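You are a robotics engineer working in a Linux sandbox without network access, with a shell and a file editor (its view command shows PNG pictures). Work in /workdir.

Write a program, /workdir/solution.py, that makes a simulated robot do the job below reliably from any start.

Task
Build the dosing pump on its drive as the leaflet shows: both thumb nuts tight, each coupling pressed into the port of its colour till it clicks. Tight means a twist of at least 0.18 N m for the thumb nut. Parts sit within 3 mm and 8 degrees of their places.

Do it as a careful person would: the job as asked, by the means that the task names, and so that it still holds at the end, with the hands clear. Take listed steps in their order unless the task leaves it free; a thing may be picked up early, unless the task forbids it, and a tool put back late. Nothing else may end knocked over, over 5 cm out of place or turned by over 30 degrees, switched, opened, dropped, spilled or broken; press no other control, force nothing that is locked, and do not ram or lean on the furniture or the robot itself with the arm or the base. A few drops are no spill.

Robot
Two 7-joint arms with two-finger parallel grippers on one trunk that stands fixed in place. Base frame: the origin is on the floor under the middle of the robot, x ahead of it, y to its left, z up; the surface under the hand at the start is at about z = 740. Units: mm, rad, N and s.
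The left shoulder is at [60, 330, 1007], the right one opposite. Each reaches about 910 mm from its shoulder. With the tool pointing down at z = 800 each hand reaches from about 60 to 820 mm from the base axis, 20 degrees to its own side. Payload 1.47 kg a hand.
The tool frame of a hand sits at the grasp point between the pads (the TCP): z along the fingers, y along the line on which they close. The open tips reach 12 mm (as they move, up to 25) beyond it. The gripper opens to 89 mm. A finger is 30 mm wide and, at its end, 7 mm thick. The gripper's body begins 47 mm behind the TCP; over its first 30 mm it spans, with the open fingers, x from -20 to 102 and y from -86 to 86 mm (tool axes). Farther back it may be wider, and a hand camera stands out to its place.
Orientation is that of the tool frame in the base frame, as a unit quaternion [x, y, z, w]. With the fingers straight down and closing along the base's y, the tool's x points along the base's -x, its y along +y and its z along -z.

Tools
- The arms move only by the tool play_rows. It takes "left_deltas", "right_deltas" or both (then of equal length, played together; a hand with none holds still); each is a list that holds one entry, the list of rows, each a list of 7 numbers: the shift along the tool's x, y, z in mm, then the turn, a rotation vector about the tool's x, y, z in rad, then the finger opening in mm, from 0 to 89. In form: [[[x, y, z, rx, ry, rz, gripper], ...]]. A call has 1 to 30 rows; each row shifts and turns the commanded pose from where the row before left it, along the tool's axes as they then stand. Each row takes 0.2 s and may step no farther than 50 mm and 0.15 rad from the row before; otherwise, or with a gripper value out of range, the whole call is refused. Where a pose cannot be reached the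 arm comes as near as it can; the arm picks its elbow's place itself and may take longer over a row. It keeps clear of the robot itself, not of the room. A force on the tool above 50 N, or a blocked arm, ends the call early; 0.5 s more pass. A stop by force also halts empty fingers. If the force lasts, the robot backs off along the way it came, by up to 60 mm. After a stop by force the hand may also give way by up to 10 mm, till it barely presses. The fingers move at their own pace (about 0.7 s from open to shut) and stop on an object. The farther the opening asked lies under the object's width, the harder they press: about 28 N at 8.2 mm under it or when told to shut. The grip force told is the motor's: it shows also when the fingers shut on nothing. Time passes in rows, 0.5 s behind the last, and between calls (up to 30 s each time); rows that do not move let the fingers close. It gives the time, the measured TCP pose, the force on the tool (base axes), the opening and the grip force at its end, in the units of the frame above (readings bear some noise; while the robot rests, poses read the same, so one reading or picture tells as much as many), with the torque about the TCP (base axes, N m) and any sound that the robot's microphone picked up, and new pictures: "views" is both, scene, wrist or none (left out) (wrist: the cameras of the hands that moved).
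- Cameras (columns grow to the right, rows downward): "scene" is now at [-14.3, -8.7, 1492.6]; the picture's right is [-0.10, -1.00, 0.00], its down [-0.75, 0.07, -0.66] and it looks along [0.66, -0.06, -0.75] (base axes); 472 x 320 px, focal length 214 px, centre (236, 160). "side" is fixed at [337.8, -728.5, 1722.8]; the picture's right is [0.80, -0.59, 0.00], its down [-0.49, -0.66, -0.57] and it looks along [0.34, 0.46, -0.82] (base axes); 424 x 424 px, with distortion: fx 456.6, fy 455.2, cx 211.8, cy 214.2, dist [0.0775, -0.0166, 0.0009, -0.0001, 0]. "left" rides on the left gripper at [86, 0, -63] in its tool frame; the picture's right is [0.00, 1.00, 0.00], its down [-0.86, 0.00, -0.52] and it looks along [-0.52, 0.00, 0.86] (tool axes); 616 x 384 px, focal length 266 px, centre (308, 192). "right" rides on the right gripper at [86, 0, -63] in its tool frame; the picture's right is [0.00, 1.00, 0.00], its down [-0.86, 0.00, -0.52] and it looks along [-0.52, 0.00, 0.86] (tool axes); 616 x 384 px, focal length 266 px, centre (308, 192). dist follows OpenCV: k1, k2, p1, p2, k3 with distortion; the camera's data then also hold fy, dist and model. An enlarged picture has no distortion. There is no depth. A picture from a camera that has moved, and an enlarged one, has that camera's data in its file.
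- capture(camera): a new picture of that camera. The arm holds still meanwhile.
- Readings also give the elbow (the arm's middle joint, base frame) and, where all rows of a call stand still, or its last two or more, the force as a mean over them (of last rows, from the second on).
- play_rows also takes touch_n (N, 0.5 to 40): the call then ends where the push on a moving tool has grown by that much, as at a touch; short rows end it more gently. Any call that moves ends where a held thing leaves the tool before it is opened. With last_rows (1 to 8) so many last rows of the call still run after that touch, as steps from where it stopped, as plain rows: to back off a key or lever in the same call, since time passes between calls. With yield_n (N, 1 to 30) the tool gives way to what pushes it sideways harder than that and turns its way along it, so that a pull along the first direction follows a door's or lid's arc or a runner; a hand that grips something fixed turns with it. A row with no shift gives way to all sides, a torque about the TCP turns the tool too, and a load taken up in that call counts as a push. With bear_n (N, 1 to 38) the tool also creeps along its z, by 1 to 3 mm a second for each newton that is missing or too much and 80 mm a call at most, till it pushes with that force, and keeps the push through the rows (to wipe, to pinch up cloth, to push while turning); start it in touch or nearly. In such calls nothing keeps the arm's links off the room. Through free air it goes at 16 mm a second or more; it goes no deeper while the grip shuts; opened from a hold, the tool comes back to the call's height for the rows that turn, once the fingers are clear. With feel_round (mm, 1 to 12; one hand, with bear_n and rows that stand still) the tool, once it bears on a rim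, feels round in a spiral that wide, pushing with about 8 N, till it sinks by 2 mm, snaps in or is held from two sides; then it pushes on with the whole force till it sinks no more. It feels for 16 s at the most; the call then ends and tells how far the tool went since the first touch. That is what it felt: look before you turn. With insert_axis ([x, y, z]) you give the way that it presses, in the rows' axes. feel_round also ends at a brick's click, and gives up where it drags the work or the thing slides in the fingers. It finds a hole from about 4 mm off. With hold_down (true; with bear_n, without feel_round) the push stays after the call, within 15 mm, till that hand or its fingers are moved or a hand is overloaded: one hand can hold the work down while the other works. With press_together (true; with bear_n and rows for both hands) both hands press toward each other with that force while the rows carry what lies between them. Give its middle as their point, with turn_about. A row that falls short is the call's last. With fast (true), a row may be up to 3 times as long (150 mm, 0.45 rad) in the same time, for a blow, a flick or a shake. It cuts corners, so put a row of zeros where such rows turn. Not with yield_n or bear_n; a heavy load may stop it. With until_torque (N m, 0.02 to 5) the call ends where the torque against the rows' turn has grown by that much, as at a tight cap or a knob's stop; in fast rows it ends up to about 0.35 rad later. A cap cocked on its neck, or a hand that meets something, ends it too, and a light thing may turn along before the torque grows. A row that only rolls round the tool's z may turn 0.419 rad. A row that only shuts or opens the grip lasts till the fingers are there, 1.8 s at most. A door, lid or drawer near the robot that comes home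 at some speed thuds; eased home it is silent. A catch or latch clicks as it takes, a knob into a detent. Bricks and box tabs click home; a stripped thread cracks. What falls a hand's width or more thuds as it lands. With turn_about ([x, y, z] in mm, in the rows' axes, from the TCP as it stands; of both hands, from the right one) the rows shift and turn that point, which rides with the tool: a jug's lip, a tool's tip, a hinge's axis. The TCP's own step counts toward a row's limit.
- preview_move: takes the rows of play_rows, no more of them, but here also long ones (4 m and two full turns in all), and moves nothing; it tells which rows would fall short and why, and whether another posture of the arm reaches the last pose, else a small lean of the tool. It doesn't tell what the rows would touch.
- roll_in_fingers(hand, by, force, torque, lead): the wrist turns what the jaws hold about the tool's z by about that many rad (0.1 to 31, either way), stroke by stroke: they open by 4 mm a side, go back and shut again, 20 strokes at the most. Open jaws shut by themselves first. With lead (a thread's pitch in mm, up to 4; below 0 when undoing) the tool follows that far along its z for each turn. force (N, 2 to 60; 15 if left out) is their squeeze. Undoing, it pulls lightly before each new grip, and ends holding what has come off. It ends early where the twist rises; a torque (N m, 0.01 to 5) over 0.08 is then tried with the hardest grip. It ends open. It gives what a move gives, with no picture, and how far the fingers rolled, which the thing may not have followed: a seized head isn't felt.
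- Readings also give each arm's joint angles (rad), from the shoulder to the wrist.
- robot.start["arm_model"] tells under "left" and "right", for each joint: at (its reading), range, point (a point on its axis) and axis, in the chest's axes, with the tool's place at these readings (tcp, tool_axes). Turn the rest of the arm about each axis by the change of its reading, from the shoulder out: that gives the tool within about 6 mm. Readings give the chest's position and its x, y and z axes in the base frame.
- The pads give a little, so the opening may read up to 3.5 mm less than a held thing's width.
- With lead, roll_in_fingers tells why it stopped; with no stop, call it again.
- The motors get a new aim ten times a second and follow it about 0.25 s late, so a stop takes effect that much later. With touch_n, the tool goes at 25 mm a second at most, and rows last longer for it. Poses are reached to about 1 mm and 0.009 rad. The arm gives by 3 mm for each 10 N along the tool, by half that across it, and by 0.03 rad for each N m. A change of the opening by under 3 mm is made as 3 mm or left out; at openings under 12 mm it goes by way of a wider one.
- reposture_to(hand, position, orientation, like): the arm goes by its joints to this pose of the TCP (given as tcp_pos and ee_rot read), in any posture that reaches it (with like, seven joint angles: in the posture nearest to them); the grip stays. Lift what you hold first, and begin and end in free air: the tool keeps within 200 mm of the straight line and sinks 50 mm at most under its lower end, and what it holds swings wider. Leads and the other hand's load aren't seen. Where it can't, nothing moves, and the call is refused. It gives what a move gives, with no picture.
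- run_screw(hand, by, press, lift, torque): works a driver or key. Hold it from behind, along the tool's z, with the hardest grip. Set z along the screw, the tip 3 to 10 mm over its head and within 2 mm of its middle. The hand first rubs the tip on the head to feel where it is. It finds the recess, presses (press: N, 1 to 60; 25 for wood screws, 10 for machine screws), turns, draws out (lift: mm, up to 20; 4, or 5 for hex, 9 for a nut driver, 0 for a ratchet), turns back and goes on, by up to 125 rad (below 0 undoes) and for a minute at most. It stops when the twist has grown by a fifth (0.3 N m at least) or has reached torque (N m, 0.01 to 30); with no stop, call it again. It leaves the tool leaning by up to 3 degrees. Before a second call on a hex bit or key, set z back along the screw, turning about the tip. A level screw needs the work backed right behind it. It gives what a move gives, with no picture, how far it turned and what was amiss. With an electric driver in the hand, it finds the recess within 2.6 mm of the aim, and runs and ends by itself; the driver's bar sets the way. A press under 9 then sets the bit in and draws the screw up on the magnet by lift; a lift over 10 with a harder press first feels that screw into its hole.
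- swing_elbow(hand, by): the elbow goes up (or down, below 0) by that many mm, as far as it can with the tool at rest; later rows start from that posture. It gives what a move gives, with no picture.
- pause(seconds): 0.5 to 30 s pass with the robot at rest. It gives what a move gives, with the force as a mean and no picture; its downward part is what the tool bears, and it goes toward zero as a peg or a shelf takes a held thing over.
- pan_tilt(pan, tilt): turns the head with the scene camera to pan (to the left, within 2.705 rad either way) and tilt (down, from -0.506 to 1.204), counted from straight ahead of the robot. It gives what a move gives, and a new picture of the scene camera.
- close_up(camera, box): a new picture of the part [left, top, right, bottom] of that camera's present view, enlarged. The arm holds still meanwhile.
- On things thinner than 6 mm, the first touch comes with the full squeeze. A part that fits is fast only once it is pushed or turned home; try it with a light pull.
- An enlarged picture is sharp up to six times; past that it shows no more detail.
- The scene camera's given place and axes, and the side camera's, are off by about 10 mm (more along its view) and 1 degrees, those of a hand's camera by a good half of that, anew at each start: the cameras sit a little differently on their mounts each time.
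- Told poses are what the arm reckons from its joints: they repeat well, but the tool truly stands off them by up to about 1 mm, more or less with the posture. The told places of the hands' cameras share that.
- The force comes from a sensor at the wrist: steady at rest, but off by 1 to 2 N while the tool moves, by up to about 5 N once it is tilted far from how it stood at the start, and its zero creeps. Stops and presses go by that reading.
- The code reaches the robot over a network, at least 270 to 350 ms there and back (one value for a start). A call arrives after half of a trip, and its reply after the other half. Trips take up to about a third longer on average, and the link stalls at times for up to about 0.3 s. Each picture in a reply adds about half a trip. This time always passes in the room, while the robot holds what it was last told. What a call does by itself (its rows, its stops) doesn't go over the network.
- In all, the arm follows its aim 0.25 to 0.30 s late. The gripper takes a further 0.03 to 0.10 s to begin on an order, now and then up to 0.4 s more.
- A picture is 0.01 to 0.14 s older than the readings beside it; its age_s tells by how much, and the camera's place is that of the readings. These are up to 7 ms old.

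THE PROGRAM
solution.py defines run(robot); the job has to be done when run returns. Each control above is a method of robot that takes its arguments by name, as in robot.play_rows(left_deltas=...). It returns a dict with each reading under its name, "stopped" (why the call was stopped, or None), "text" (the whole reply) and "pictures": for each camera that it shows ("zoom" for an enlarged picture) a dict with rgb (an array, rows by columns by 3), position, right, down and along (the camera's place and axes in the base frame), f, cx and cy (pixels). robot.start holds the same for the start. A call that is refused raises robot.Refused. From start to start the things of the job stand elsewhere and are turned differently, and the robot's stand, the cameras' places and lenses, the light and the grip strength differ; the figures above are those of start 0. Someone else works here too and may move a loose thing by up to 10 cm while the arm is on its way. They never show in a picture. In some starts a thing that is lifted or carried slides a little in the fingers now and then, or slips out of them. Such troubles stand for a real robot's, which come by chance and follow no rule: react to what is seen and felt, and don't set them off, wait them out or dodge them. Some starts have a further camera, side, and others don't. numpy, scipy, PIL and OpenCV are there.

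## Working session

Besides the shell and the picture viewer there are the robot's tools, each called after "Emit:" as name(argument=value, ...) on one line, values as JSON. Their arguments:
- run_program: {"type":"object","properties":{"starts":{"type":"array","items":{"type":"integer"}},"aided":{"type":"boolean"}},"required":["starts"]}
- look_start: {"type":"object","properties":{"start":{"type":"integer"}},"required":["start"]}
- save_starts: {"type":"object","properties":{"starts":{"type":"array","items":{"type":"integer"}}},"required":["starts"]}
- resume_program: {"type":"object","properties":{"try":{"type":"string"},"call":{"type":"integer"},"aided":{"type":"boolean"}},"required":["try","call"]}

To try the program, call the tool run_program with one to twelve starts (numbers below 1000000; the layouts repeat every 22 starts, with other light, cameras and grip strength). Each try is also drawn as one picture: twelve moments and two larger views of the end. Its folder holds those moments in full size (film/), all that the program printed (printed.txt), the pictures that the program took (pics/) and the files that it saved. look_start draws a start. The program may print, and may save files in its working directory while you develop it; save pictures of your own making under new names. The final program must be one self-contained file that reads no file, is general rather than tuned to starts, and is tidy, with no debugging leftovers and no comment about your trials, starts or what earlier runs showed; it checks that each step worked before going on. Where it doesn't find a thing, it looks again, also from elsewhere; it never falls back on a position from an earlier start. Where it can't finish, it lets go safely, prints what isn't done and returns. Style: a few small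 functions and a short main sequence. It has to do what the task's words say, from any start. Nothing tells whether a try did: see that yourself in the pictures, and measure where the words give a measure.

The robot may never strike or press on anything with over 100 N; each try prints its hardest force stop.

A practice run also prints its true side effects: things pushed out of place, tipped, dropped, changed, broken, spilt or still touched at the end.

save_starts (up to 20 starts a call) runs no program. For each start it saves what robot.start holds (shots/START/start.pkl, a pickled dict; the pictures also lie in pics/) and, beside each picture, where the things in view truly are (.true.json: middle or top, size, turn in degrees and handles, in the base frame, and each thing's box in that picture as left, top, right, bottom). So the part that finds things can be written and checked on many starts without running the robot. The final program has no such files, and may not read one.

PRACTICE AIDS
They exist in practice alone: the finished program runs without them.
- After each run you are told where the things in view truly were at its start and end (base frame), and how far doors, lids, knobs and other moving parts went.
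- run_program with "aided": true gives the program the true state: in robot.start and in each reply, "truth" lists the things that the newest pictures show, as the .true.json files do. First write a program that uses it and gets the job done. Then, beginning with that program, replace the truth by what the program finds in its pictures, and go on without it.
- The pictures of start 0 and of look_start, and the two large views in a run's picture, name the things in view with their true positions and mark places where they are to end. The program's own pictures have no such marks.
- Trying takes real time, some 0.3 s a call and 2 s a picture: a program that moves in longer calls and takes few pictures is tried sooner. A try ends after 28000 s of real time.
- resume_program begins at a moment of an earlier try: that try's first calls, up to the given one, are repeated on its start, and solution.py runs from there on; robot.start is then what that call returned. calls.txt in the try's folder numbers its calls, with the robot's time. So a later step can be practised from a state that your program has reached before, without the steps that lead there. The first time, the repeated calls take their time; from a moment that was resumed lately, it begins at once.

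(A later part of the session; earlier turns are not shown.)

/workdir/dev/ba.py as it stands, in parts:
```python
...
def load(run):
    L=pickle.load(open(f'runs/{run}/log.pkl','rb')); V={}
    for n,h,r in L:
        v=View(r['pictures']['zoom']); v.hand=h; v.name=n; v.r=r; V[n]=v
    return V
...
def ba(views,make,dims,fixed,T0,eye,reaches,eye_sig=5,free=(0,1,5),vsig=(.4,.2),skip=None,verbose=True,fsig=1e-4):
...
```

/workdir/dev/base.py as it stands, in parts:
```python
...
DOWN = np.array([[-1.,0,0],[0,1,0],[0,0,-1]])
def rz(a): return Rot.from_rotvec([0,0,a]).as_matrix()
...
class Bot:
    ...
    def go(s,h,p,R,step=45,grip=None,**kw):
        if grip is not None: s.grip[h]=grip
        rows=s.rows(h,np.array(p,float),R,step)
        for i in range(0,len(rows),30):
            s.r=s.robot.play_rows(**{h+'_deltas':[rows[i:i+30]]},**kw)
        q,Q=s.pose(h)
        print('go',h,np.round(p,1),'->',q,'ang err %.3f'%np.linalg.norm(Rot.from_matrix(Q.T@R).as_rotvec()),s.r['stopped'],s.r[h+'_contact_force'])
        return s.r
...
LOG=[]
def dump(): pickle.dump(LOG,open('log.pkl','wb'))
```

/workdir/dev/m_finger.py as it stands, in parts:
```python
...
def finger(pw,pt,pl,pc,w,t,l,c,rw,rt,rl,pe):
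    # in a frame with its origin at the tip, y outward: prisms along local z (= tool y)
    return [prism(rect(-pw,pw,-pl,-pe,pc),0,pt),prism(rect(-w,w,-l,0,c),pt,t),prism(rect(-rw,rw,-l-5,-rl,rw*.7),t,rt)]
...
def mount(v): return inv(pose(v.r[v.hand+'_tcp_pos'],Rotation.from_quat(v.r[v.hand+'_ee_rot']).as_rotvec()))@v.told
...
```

View /tmp/a.png

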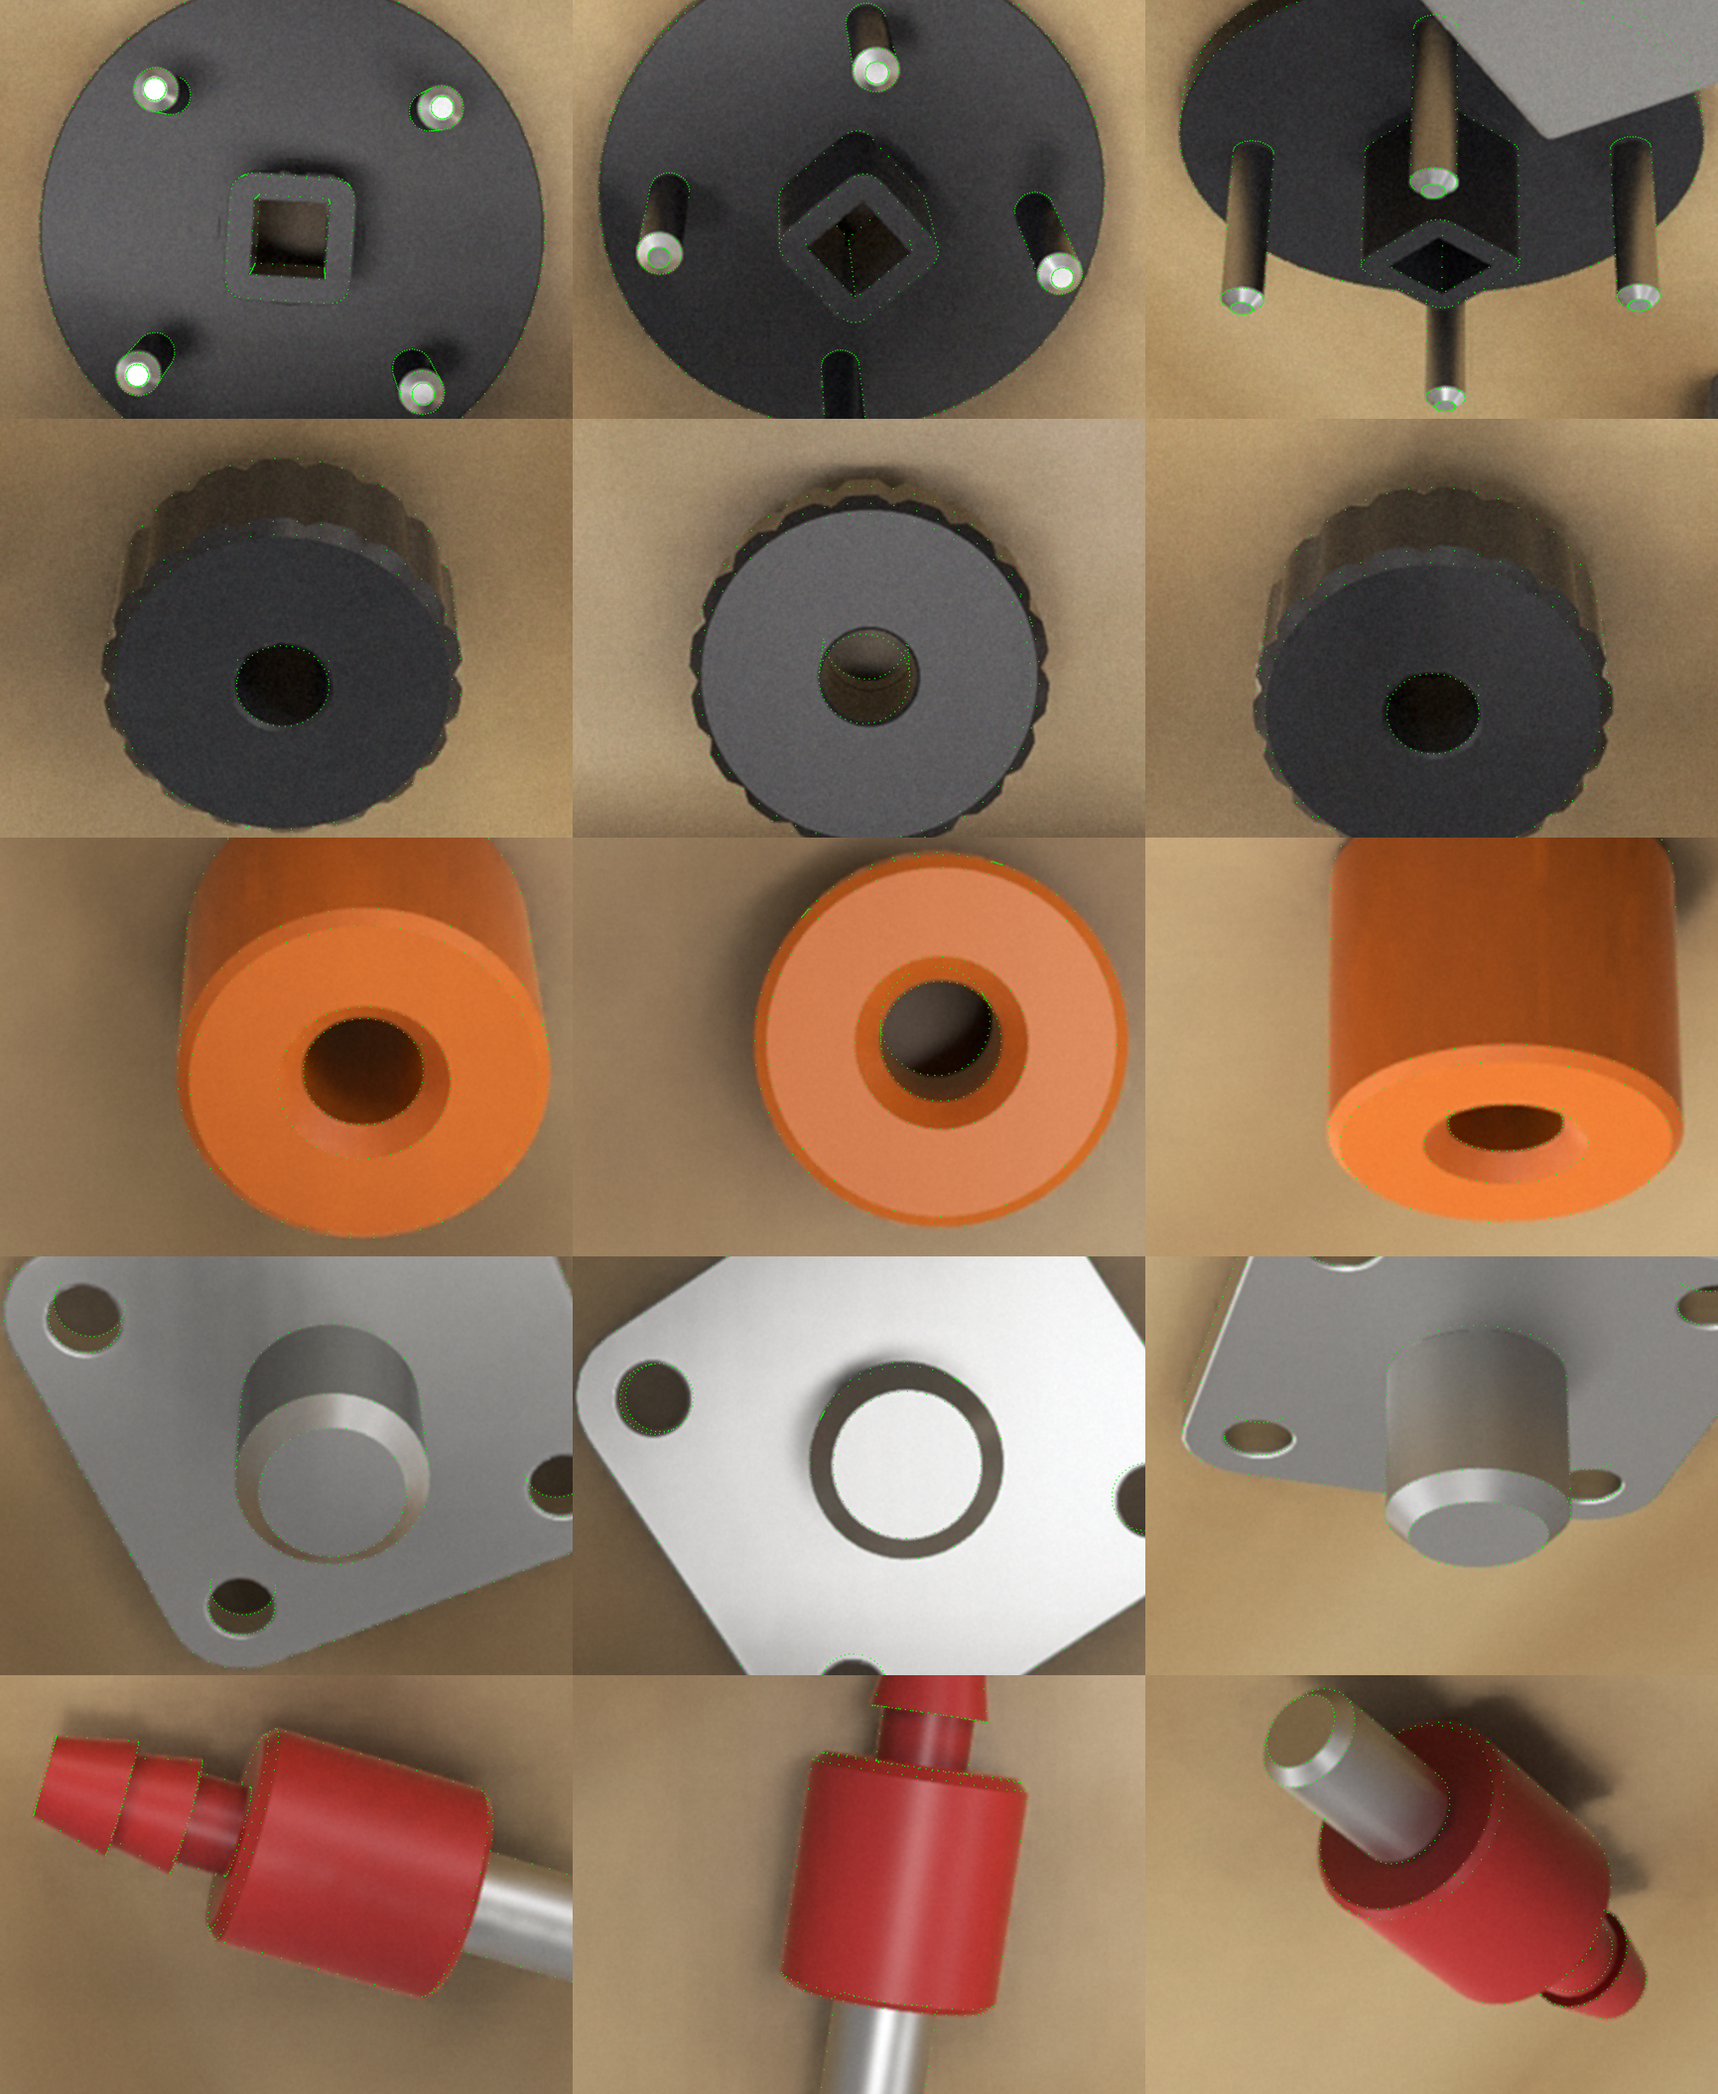

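```bash
cd /workdir; cat dev/base.py > solution.py; cat >> solution.py <<'EOF'
def run(robot):
    b=Bot(robot)
    d=np.radians
    rng=np.random.default_rng(0)
    b.go('left',[350,400,1000],DOWN,grip=89)
    b.go('right',[450,-180,950],rz(d(-80))@DOWN,grip=89)
    b.go('right',[640,-160,890],rz(d(-160))@DOWN,grip=89)
    acc=np.zeros(3); k=0
    def step(st,**kw):
        nonlocal acc,k
        b.r=robot.play_rows(right_deltas=[[list(map(float,s))+[0,0,0,89] for s in st]],**kw)
        acc+=np.sum(st,axis=0)
        r=robot.close_up(camera='right',box=[108,0,508,250])
        r2=robot.pause(seconds=0.5)
        LOG.append((f'drive{k}','right',{**b.r,**r,'acc':acc.copy(),'later':r2['right_tcp_pos']})); k+=1
    step([[0,0,0]])
    for ax in (0,1):
        for sg in (1,-1):
            for i in range(6): step([np.eye(3)[ax]*0.3*sg])
    for i in range(10): step([rng.normal(size=3)*4])
    dump()
EOF
```

```text
(no output)
```

Emit:
run_program(starts=[0])

```text
start 0: the program ran to its end; ended at 114 s after 108 calls; force stops 0; side effects: none; picture: runs/010_start0/film.png
truly, at the start (base frame, mm): pump rotor middle [767.0, -26.0, 753.0], turned 16.0 degrees; pump roller middle [493.0, -6.0, 748.0], turned -146.0 degrees; pump roller middle [762.0, 278.0, 748.0], turned 8.0 degrees; pump roller middle [684.0, 204.0, 748.0], turned -94.0 degrees; rotor plate middle [647.0, 151.0, 750.0], turned -177.0 degrees; pump housing middle [541.0, -414.0, 753.0], turned 110.0 degrees; tube cassette middle [692.0, -618.0, 752.0], turned 88.0 degrees; pump cover middle [785.0, -371.0, 750.0], turned -88.0 degrees; thumb nut middle [556.0, -85.0, 749.0], turned 77.0 degrees; thumb nut middle [550.0, 7.0, 749.0], turned -37.0 degrees; inlet coupling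 middle [824.0, 126.0, 748.0], turned -76.0 degrees; outlet coupling middle [564.0, 249.0, 748.0], turned -39.0 degrees; coupling holder middle [769.0, 97.0, 751.0], turned -120.0 degrees
truly, at the end (base frame, mm): pump rotor middle [767.0, -26.0, 753.0], turned 16.0 degrees; pump roller middle [493.0, -6.0, 748.0], turned -146.0 degrees; pump roller middle [762.0, 278.0, 748.0], turned 8.0 degrees; pump roller middle [684.0, 204.0, 748.0], turned -94.0 degrees; pump roller middle [738.0, -128.0, 748.0], turned -109.0 degrees; rotor plate middle [647.0, 151.0, 750.0], turned -177.0 degrees; pump housing middle [541.0, -414.0, 753.0], turned 110.0 degrees; tube cassette middle [692.0, -618.0, 752.0], turned 88.0 degrees; pump cover middle [785.0, -371.0, 750.0], turned -88.0 degrees; thumb nut middle [556.0, -85.0, 749.0], turned 77.0 degrees; thumb nut middle [550.0, 7.0, 749.0], turned -37.0 degrees; inlet coupling middle [824.0, 126.0, 748.0], turned -76.0 degrees; outlet coupling middle [564.0, 249.0, 748.0], turned -39.0 degrees; coupling holder middle [769.0, 97.0, 751.0], turned -120.0 degrees; leaflet middle [967.0, -169.0, 873.0], turned -91.0 degrees
go left [ 350  400 1000] -> [ 350.5  399.6 1000.9] ang err 0.003 None [0.0, -0.1, 0.1]
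go right [ 450 -180  950] -> [ 449.7 -179.9  949.4] ang err 0.003 None [-0.2, 0.0, 0.2]
go right [ 640 -160  890] -> [ 640.  -158.9  890.5] ang err 0.002 None [-0.2, 0.5, 0.0]
```

```bash
cd /workdir; cat > /tmp/t.py <<'EOF'
import sys; sys.path.insert(0,'dev')
from m_drive import *
from m_finger import mount
V=load('010_start0'); views=list(V.values())
d,T,E=pickle.load(open('dev/drive0.pkl','rb'))
_,Ms=pickle.load(open('dev/finger.pkl','rb')); M=Ms[2]
E['right']=inv(mount(views[0]))@M
skip=lambda sh,i:(sh.sid[i]==0)&(sh.P[i,2]<sh.P[sh.sid==0,2].max()-.1)
d['sy']=58; d['H']=53.5
d,T,E,sh=ba(views,drive,d,list(d),T,E,[2,2,1.5,1,1,1,.7,.7,.5,.5,.5],skip=skip,verbose=0,eye_sig=1e-3,vsig=(3,1))
v0=views[0]; R=Rotation.from_quat(v0.r['right_ee_rot']).as_matrix()
A=np.array([[ (v.T@inv(M))[:3,3], (v.told@inv(mount(v0)))[:3,3], v.r['right_tcp_pos'], v.r['later'], R@v.r['acc']] for v in views])
A-=A.mean(0)
for a in A: print('true-cmd',(a[0]-a[4])@R,' cam-true',(a[1]-a[0])@R,' tcp-true',(a[2]-a[0])@R,' later-true',(a[3]-a[0])@R)
print([np.std(A[:,i]-A[:,0],axis=0) for i in range(1,5)])
EOF
python3 /tmp/t.py
```

```text
true-cmd [-0.26  0.18 -0.03]  cam-true [-0.19 -0.03  0.09]  tcp-true [-0.02 -0.02  0.12]  later-true [ 0.01 -0.13  0.15]
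true-cmd [-0.54  0.13  0.01]  cam-true [-0.22  0.03  0.05]  tcp-true [-0.01 -0.07  0.09]  later-true [-0.01 -0.08  0.11]
true-cmd [0.11 0.51 0.04]  cam-true [-0.04  0.09  0.02]  tcp-true [-0.03  0.21 -0.04]  later-true [-0.02  0.2  -0.02]
true-cmd [ 0.19 -0.41  0.05]  cam-true [ 0.1   0.11 -0.01]  tcp-true [ 0.    0.01 -0.36]  later-true [-0.03  0.09 -0.23]
true-cmd [-0.1  -0.39  0.04]  cam-true [ 0.1   0.08 -0.09]  tcp-true [-0.04  0.08 -0.24]  later-true [-0.04  0.07 -0.22]
true-cmd [-0.41 -0.35  0.04]  cam-true [ 0.11  0.05 -0.09]  tcp-true [-0.03  0.05 -0.25]  later-true [-0.03  0.03 -0.23]
true-cmd [0.19 0.03 0.09]  cam-true [-0.07  0.03 -0.13]  tcp-true [-0.08 -0.03 -0.19]  later-true [-0.17 -0.08 -0.07]
true-cmd [0.5  0.04 0.05]  cam-true [-0.07  0.01 -0.19]  tcp-true [-0.19 -0.08 -0.06]  later-true [-0.18 -0.09 -0.03]
true-cmd [-0.15 -0.38  0.04]  cam-true [-0.05 -0.03 -0.2 ]  tcp-true [-0.11 -0.18  0.05]  later-true [-0.01 -0.16 -0.13]
true-cmd [ 0.17 -0.45  0.05]  cam-true [-0.06  0.04 -0.21]  tcp-true [-0.03 -0.09 -0.16]  later-true [-0.03 -0.1  -0.14]
true-cmd [ 0.45 -0.42  0.04]  cam-true [-0.04  0.02 -0.2 ]  tcp-true [-0.01 -0.11 -0.15]  later-true [-0.01 -0.13 -0.13]
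true-cmd [0.34 0.47 0.04]  cam-true [ 0.04  0.04 -0.27]  tcp-true [-0.39 -0.01 -0.04]  later-true [-0.35 -0.12 -0.12]
true-cmd [-0.31  0.01  0.05]  cam-true [-0.2  -0.01  0.12]  tcp-true [-0.27  0.37  0.05]  later-true [-0.23  0.26  0.07]
true-cmd [-0.32 -0.31  0.08]  cam-true [-0.16 -0.07  0.08]  tcp-true [-0.22  0.29  0.02]  later-true [-0.22  0.27  0.04]
true-cmd [-0.3  -0.61  0.09]  cam-true [-0.21  0.02  0.06]  tcp-true [-0.24  0.29  0.  ]  later-true [-0.23  0.27  0.03]
true-cmd [0.17 0.38 0.14]  cam-true [ 0.09 -0.13  0.14]  tcp-true [0.18 0.07 0.06]  later-true [0.18 0.05 0.08]
true-cmd [0.13 0.16 0.13]  cam-true [ 0.13 -0.22  0.15]  tcp-true [ 0.21 -0.01  0.07]  later-true [ 0.22 -0.03  0.1 ]
true-cmd [ 0.12 -0.17  0.14]  cam-true [ 0.14 -0.19  0.14]  tcp-true [0.23 0.02 0.06]  later-true [0.23 0.   0.08]
true-cmd [ 0.17 -0.51  0.13]  cam-true [ 0.09 -0.15  0.15]  tcp-true [0.18 0.06 0.07]  later-true [0.19 0.04 0.1 ]
true-cmd [ 0.13 -0.2   0.12]  cam-true [ 0.13 -0.16  0.16]  tcp-true [0.22 0.05 0.08]  later-true [0.23 0.04 0.1 ]
true-cmd [0.15 0.12 0.12]  cam-true [ 0.11 -0.18  0.15]  tcp-true [0.2  0.02 0.08]  later-true [0.21 0.01 0.1 ]
true-cmd [0.13 0.44 0.13]  cam-true [ 0.13 -0.2   0.15]  tcp-true [0.22 0.01 0.07]  later-true [ 0.23 -0.01  0.09]
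true-cmd [0.13 0.74 0.12]  cam-true [ 0.14 -0.21  0.16]  tcp-true [0.22 0.   0.08]  later-true [ 0.23 -0.01  0.11]
true-cmd [-0.26 -0.13 -0.05]  cam-true [0.07 0.19 0.13]  tcp-true [-0.05 -0.23  0.35]  later-true [-0.02 -0.02  0.07]
true-cmd [-0.28  0.12 -0.05]  cam-true [0.09 0.23 0.13]  tcp-true [0.09 0.08 0.05]  later-true [0.   0.03 0.07]
true-cmd [-0.38 -0.23 -0.51]  cam-true [0.07 0.05 0.14]  tcp-true [ 0.03  0.   -0.15]  later-true [-0.09  0.05 -0.23]
true-cmd [ 0.28 -0.04  0.05]  cam-true [-0.2   0.07  0.01]  tcp-true [-0.07 -0.14 -0.17]  later-true [-0.1  -0.06 -0.15]
true-cmd [ 0.01  0.04 -0.23]  cam-true [-0.01  0.21 -0.09]  tcp-true [-0.09 -0.29  0.43]  later-true [ 0.    0.05 -0.05]
true-cmd [-0.27  0.09 -0.28]  cam-true [-0.27  0.18 -0.12]  tcp-true [-0.16  0.07  0.61]  later-true [0.12 0.16 0.23]
true-cmd [-0.12 -0.08 -0.23]  cam-true [ 0.01  0.17 -0.1 ]  tcp-true [ 0.19 -0.15 -0.05]  later-true [ 0.1  -0.19  0.07]
true-cmd [ 0.48 -0.04  0.09]  cam-true [0.07 0.1  0.06]  tcp-true [-0.12  0.18 -0.32]  later-true [-0.08  0.07 -0.09]
true-cmd [ 0.34  0.17 -0.29]  cam-true [-0.01 -0.01 -0.05]  tcp-true [ 0.06 -0.07 -0.11]  later-true [ 0.07 -0.08 -0.28]
true-cmd [-0.12  0.41 -0.4 ]  cam-true [ 0.13 -0.01 -0.02]  tcp-true [-0.07  0.07 -0.01]  later-true [-0.12 -0.07  0.31]
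true-cmd [ 0.1   0.42 -0.02]  cam-true [-0.09 -0.14 -0.15]  tcp-true [ 0.08 -0.44 -0.32]  later-true [-0.11 -0.21 -0.1 ]
true-cmd [-0.46  0.27  0.21]  cam-true [ 0.13  0.03 -0.16]  tcp-true [ 0.1  -0.    0.27]  later-true [ 0.05 -0.15  0.29]
[array([0.11, 0.13, 0.13]), array([0.15, 0.17, 0.2 ]), array([0.14, 0.13, 0.15]), array([0.3 , 0.31, 0.16])]
```

```bash
cd /workdir; ls; ls dev runs; cat dev/see.py; cat dev/base.py
```

```text
dev
pics
runs
shots
solution.py
start0
dev:
ba.py
base.py
drive0.pkl
finger.pkl
grid.py
m_drive.py
m_finger.py
m_parts.py
m_parts2.py
see.py
sheet.py

runs:
003_start0
004_start0
005_start0
006_start0
007_start0
008_start0
009_start0
010_start0
import numpy as np, cv2
from scipy.spatial.transform import Rotation

def pose(xyz=(0,0,0), turn=(0,0,0)):
    T=np.eye(4); T[:3,:3]=Rotation.from_rotvec(turn).as_matrix(); T[:3,3]=xyz
    return T
inv=np.linalg.inv
def apply(T,P): return np.asarray(P)@T[:3,:3].T+T[:3,3]
def unit(v): return v/(np.linalg.norm(v,axis=-1,keepdims=True)+1e-12)

def arc(r,a0=0,a1=360,at=(0,0),n=None):
    n=n or max(4,int(abs(a1-a0)/7.5))
    a=np.radians(np.linspace(a0,a1,n+1))[:n+(abs(a1-a0)<360)]
    return np.c_[np.cos(a),np.sin(a)]*r+at
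def rect(x0,x1,y0,y1,r=0):
    if not r: return np.array([[x1,y1],[x0,y1],[x0,y0],[x1,y0]],float)
    return np.vstack([arc(r,a,a+90,c,6) for a,c in ((0,(x1-r,y1-r)),(90,(x0+r,y1-r)),(180,(x0+r,y0+r)),(270,(x1-r,y0+r)))])
def level(xy,z): return np.c_[xy,np.full(len(xy),z)]
def prism(xy,z0,z1): return np.array([level(xy,z0),level(xy,z1)])
def lathe(profile,at=(0,0)): return np.array([level(arc(r,at=at),z) for r,z in profile])
def bore(r,z0,z1,at=(0,0)): return lathe([(r,z1),(r,z0)],at)
def tube(path,r,z):
    side=unit(np.gradient(path,axis=0))[:,::-1]*[-1,1]
    return np.array([np.c_[p+arc(r)[:,:1]*s,z+arc(r)[:,1]] for p,s in zip(path,side)])

class Shape:
    CELL=0.5
    def __init__(self,solids,step=1.5,counts=None,voxels=True):
        A,B,N1,N2=[],[],[],[]
        for r in solids:
            nxt=np.roll(r,-1,1)
            n=unit(np.cross(nxt[1:]-r[:-1],r[1:]-nxt[:-1]))
            ends=[unit(np.cross(r[i]-r[i].mean(0),nxt[i]-r[i].mean(0)).sum(0))*np.ones_like(n[:1])*s for i,s in ((0,-1),(-1,1))]
            m=np.concatenate([ends[0],n,ends[1]])
            A+=[r,r[:-1]]; B+=[nxt,r[1:]]; N1+=[m[:-1],n]; N2+=[m[1:],np.roll(n,1,1)]
        sid=np.concatenate([np.full(a.shape[0]*a.shape[1],i//2) for i,a in enumerate(A)])
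        A,B,N1,N2=(np.vstack([x.reshape(-1,3) for x in X]) for X in (A,B,N1,N2))
        L=np.linalg.norm(B-A,axis=1)
        self.counts=counts if counts is not None else np.maximum(1,np.round(L/step)).astype(int)
        k=np.repeat(np.arange(len(A)),self.counts)
        t=np.concatenate([(np.arange(c)+.5)/c for c in self.counts])
        self.P=A[k]+t[:,None]*(B-A)[k]; self.T=unit(B-A)[k]; self.N1=N1[k]; self.N2=N2[k]; self.L=(L/self.counts)[k]; self.sid=sid[k]
        self.crease=(self.N1*self.N2).sum(1)<0.9
        if voxels: self.fill(solids)
    def fill(self,solids):
        pts=np.vstack([r.reshape(-1,3) for r in solids]); self.lo=pts.min(0)-1
        nx,ny,nz=((pts.max(0)+1-self.lo)/self.CELL).astype(int)+1
        vox=np.zeros((nz,ny,nx),np.uint8)
        draw=lambda k,xy,v: cv2.fillPoly(vox[k],[np.round((xy-self.lo[:2])/self.CELL*16).astype(np.int32)],v,shift=4)
        for r in solids:
            if np.ptp(r[0,:,2])>1e-6:
                for j in range(r.shape[1]):
                    o=(r.shape[1]//2-j)%r.shape[1]
                    draw(int(round((r[0,j,2]-self.lo[2])/self.CELL)),np.vstack([r[:,j,:2],r[::-1,o,:2]]),1)
                continue
            for a,b in zip(r[:-1],r[1:]):
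                ka,kb=(a[0,2]-self.lo[2])/self.CELL,(b[0,2]-self.lo[2])/self.CELL
                for k in range(int(np.ceil(min(ka,kb)-1e-6)),int(max(ka,kb)+1e-6)+1):
                    if ka!=kb: draw(k,(a+(b-a)*(k-ka)/(kb-ka))[:,:2],int(kb>ka))
        from scipy.ndimage import binary_erosion
        self.vox=binary_erosion(vox)
    def inside(self,P):
        i=np.round((P-self.lo)/self.CELL).astype(int)
        i=np.clip(i,0,np.array(self.vox.shape[::-1])-1)
        return self.vox[i[...,2],i[...,1],i[...,0]]
    def edges(self,eye):
        v=unit(eye-self.P); a=(self.N1*v).sum(1)>0; b=(self.N2*v).sum(1)>0
        return np.flatnonzero(np.where(self.crease,a|b,a!=b))

RAY=np.cumsum(np.linspace(0.4,2.5,70))+0.5
def hidden(P,eye,things):
    ray=P[:,None]+unit(eye-P)[:,None]*RAY[:,None]
    out=np.zeros(len(P),bool)
    for s,T in things: out|=s.inside(apply(inv(T),ray)).any(1)
    return out

class View:
    def __init__(self,pic):
        self.told=np.eye(4); self.told[:3,:3]=Rotation.from_matrix(np.c_[pic['right'],pic['down'],pic['along']]).as_matrix(); self.told[:3,3]=pic['position']
        self.T=self.told.copy()
        self.f=pic['f']; self.c=np.array([pic['cx'],pic['cy']])-0.5; self.rgb=pic['rgb']
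        self.img=np.sqrt(self.rgb.astype(np.float32)+8)*16
        self.blur={}
    def pix(self,P):
        v=apply(inv(self.T),P); return v[...,:2]/v[...,2:]*self.f+self.c
    def ray(self,uv): return unit(np.append((np.array(uv)-self.c)/self.f,1))@self.T[:3,:3].T
    def on_plane(self,uv,z):
        d=self.ray(uv); return self.T[:3,3]+d*(z-self.T[2,3])/d[2]
    def smooth(self,s):
        if s not in self.blur: self.blur[s]=cv2.GaussianBlur(self.img,(0,0),s)
        return self.blur[s]
    def search(self,uv,n,reach):
        """offset along n to the best edge near uv, and its strength"""
        s=max(0.8,round(reach/6,1))
        t=np.linspace(-1,1,33)*(reach*1.5+1)
        side=n[:,::-1]*[1,-1]
        xy=(uv[:,None]+t[:,None]*n[:,None])
        prof=sum(cv2.remap(self.smooth(s),(xy+k*1.5*side[:,None]).astype(np.float32),None,cv2.INTER_LINEAR,borderMode=cv2.BORDER_REPLICATE) for k in (-1,0,1))/3
        k=max(1,int(round(0.7/(t[1]-t[0]))))
        g=np.zeros(prof.shape[:2]); g[:,k:-k]=np.linalg.norm(prof[:,2*k:]-prof[:,:-2*k],axis=2)/(2*k*(t[1]-t[0]))*(s+0.8)
        peak=np.zeros_like(g,bool); peak[:,k+1:-k-1]=((g[:,1:-1]>=g[:,:-2])&(g[:,1:-1]>g[:,2:]))[:,k:-k]
        val=np.minimum(g,25+0.1*g)*np.exp(-0.5*(t/reach*1.5)**2)*peak
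        i=np.clip(val.argmax(1),1,len(t)-2); j=np.arange(len(uv))
        a,b,c=g[j,i-1],g[j,i],g[j,i+1]
        off=t[i]+np.clip(0.5*(a-c)/np.minimum(a-2*b+c,-1e-6),-1,1)*(t[1]-t[0])
        return off,b*peak[j,i]
    def within(self,uv,m=3):
        return (uv>m).all(-1)&(uv<np.array(self.rgb.shape[1::-1])-m-1).all(-1)
def overlay(view,things,s=2,others=(),col=(0,255,0)):
    im=cv2.resize(view.rgb,None,fx=s,fy=s,interpolation=cv2.INTER_CUBIC)
    eye=view.T[:3,3]
    for sh,T in things:
        i=sh.edges(apply(inv(T),eye)); P=apply(T,sh.P[i]); P=P[~hidden(P,eye,list(things)+list(others))]
        for u in view.pix(P):
            if view.within(u,0): 
                x,y=np.round((u+.5)*s-.5).astype(int); im[y:y+1+(s>1),x:x+1+(s>1)]=col
    return im
def triangulate(views,uvs):
    A=np.zeros((3,3));b=np.zeros(3)
    for v,u in zip(views,uvs):
        d=v.ray(u); M=np.eye(3)-np.outer(d,d); A+=M; b+=M@v.T[:3,3]
    return np.linalg.solve(A,b)
import numpy as np, cv2, pickle
from scipy.spatial.transform import Rotation as Rot
DOWN = np.array([[-1.,0,0],[0,1,0],[0,0,-1]])
def rz(a): return Rot.from_rotvec([0,0,a]).as_matrix()
def ry(a): return Rot.from_rotvec([0,a,0]).as_matrix()
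def rx(a): return Rot.from_rotvec([a,0,0]).as_matrix()
class Bot:
    def __init__(s, robot):
        s.robot=robot; s.r=robot.start; s.grip={'left':89,'right':89}
    def pose(s,h):
        return np.array(s.r[h+'_tcp_pos'],float), Rot.from_quat(s.r[h+'_ee_rot']).as_matrix()
    def rows(s,h,p1,R1,step=45,astep=0.14,grip=None):
        p0,R0=s.pose(h)
        w=Rot.from_matrix(R0.T@R1).as_rotvec()
        n=int(max(1,np.ceil(np.linalg.norm(p1-p0)/step),np.ceil(np.linalg.norm(w)/astep)))
        out=[]
        for i in range(n):
            Ri=R0@Rot.from_rotvec(w*i/n).as_matrix()
            out.append([*(Ri.T@(p1-p0)/n),*(w/n),s.grip[h] if grip is None else grip])
        return [[float(v) for v in r] for r in out]
    def go(s,h,p,R,step=45,grip=None,**kw):
        if grip is not None: s.grip[h]=grip
        rows=s.rows(h,np.array(p,float),R,step)
        for i in range(0,len(rows),30):
            s.r=s.robot.play_rows(**{h+'_deltas':[rows[i:i+30]]},**kw)
        q,Q=s.pose(h)
        print('go',h,np.round(p,1),'->',q,'ang err %.3f'%np.linalg.norm(Rot.from_matrix(Q.T@R).as_rotvec()),s.r['stopped'],s.r[h+'_contact_force'])
        return s.r
    def look(s,h,target,dist,pitch,yaw=0):
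        """camera looks at target along a ray pitched down by pitch"""
        along=rz(yaw)@np.array([np.cos(pitch),0,-np.sin(pitch)])
        R=rz(yaw)@ry(pitch-np.radians(58.9))@DOWN
        cam=np.array(target)-dist*along
        return s.go(h,cam-R@np.array([86,0,-63]),R)
    def zoom(s,h,target,half,name=None):
        p,R=s.pose(h)
        c=s.robot.start['pictures'][h]
        p0=np.array(s.robot.start[h+'_tcp_pos']); R0=Rot.from_quat(s.robot.start[h+'_ee_rot']).as_matrix()
        C=np.array([c['right'],c['down'],c['along']]).T
        Ct=R0.T@C; pt=R0.T@(c['position']-p0)
        v=(R@Ct).T@(np.array(target)-(p+R@pt))
        u=c['f']*v[:2]/v[2]+[c['cx'],c['cy']]
        hh=c['f']*half/v[2]; hw=hh*616/384
        box=[max(0,u[0]-hw),max(0,u[1]-hh),min(616,u[0]+hw),min(384,u[1]+hh)]
        r=s.robot.close_up(camera=h,box=[float(x) for x in box])
        if name:
            LOG.append((name,h,{**s.r,**r}))
            cv2.imwrite('v_'+name+'.png',r['pictures']['zoom']['rgb'][:,:,::-1])
        return r
LOG=[]
def dump(): pickle.dump(LOG,open('log.pkl','wb'))
```

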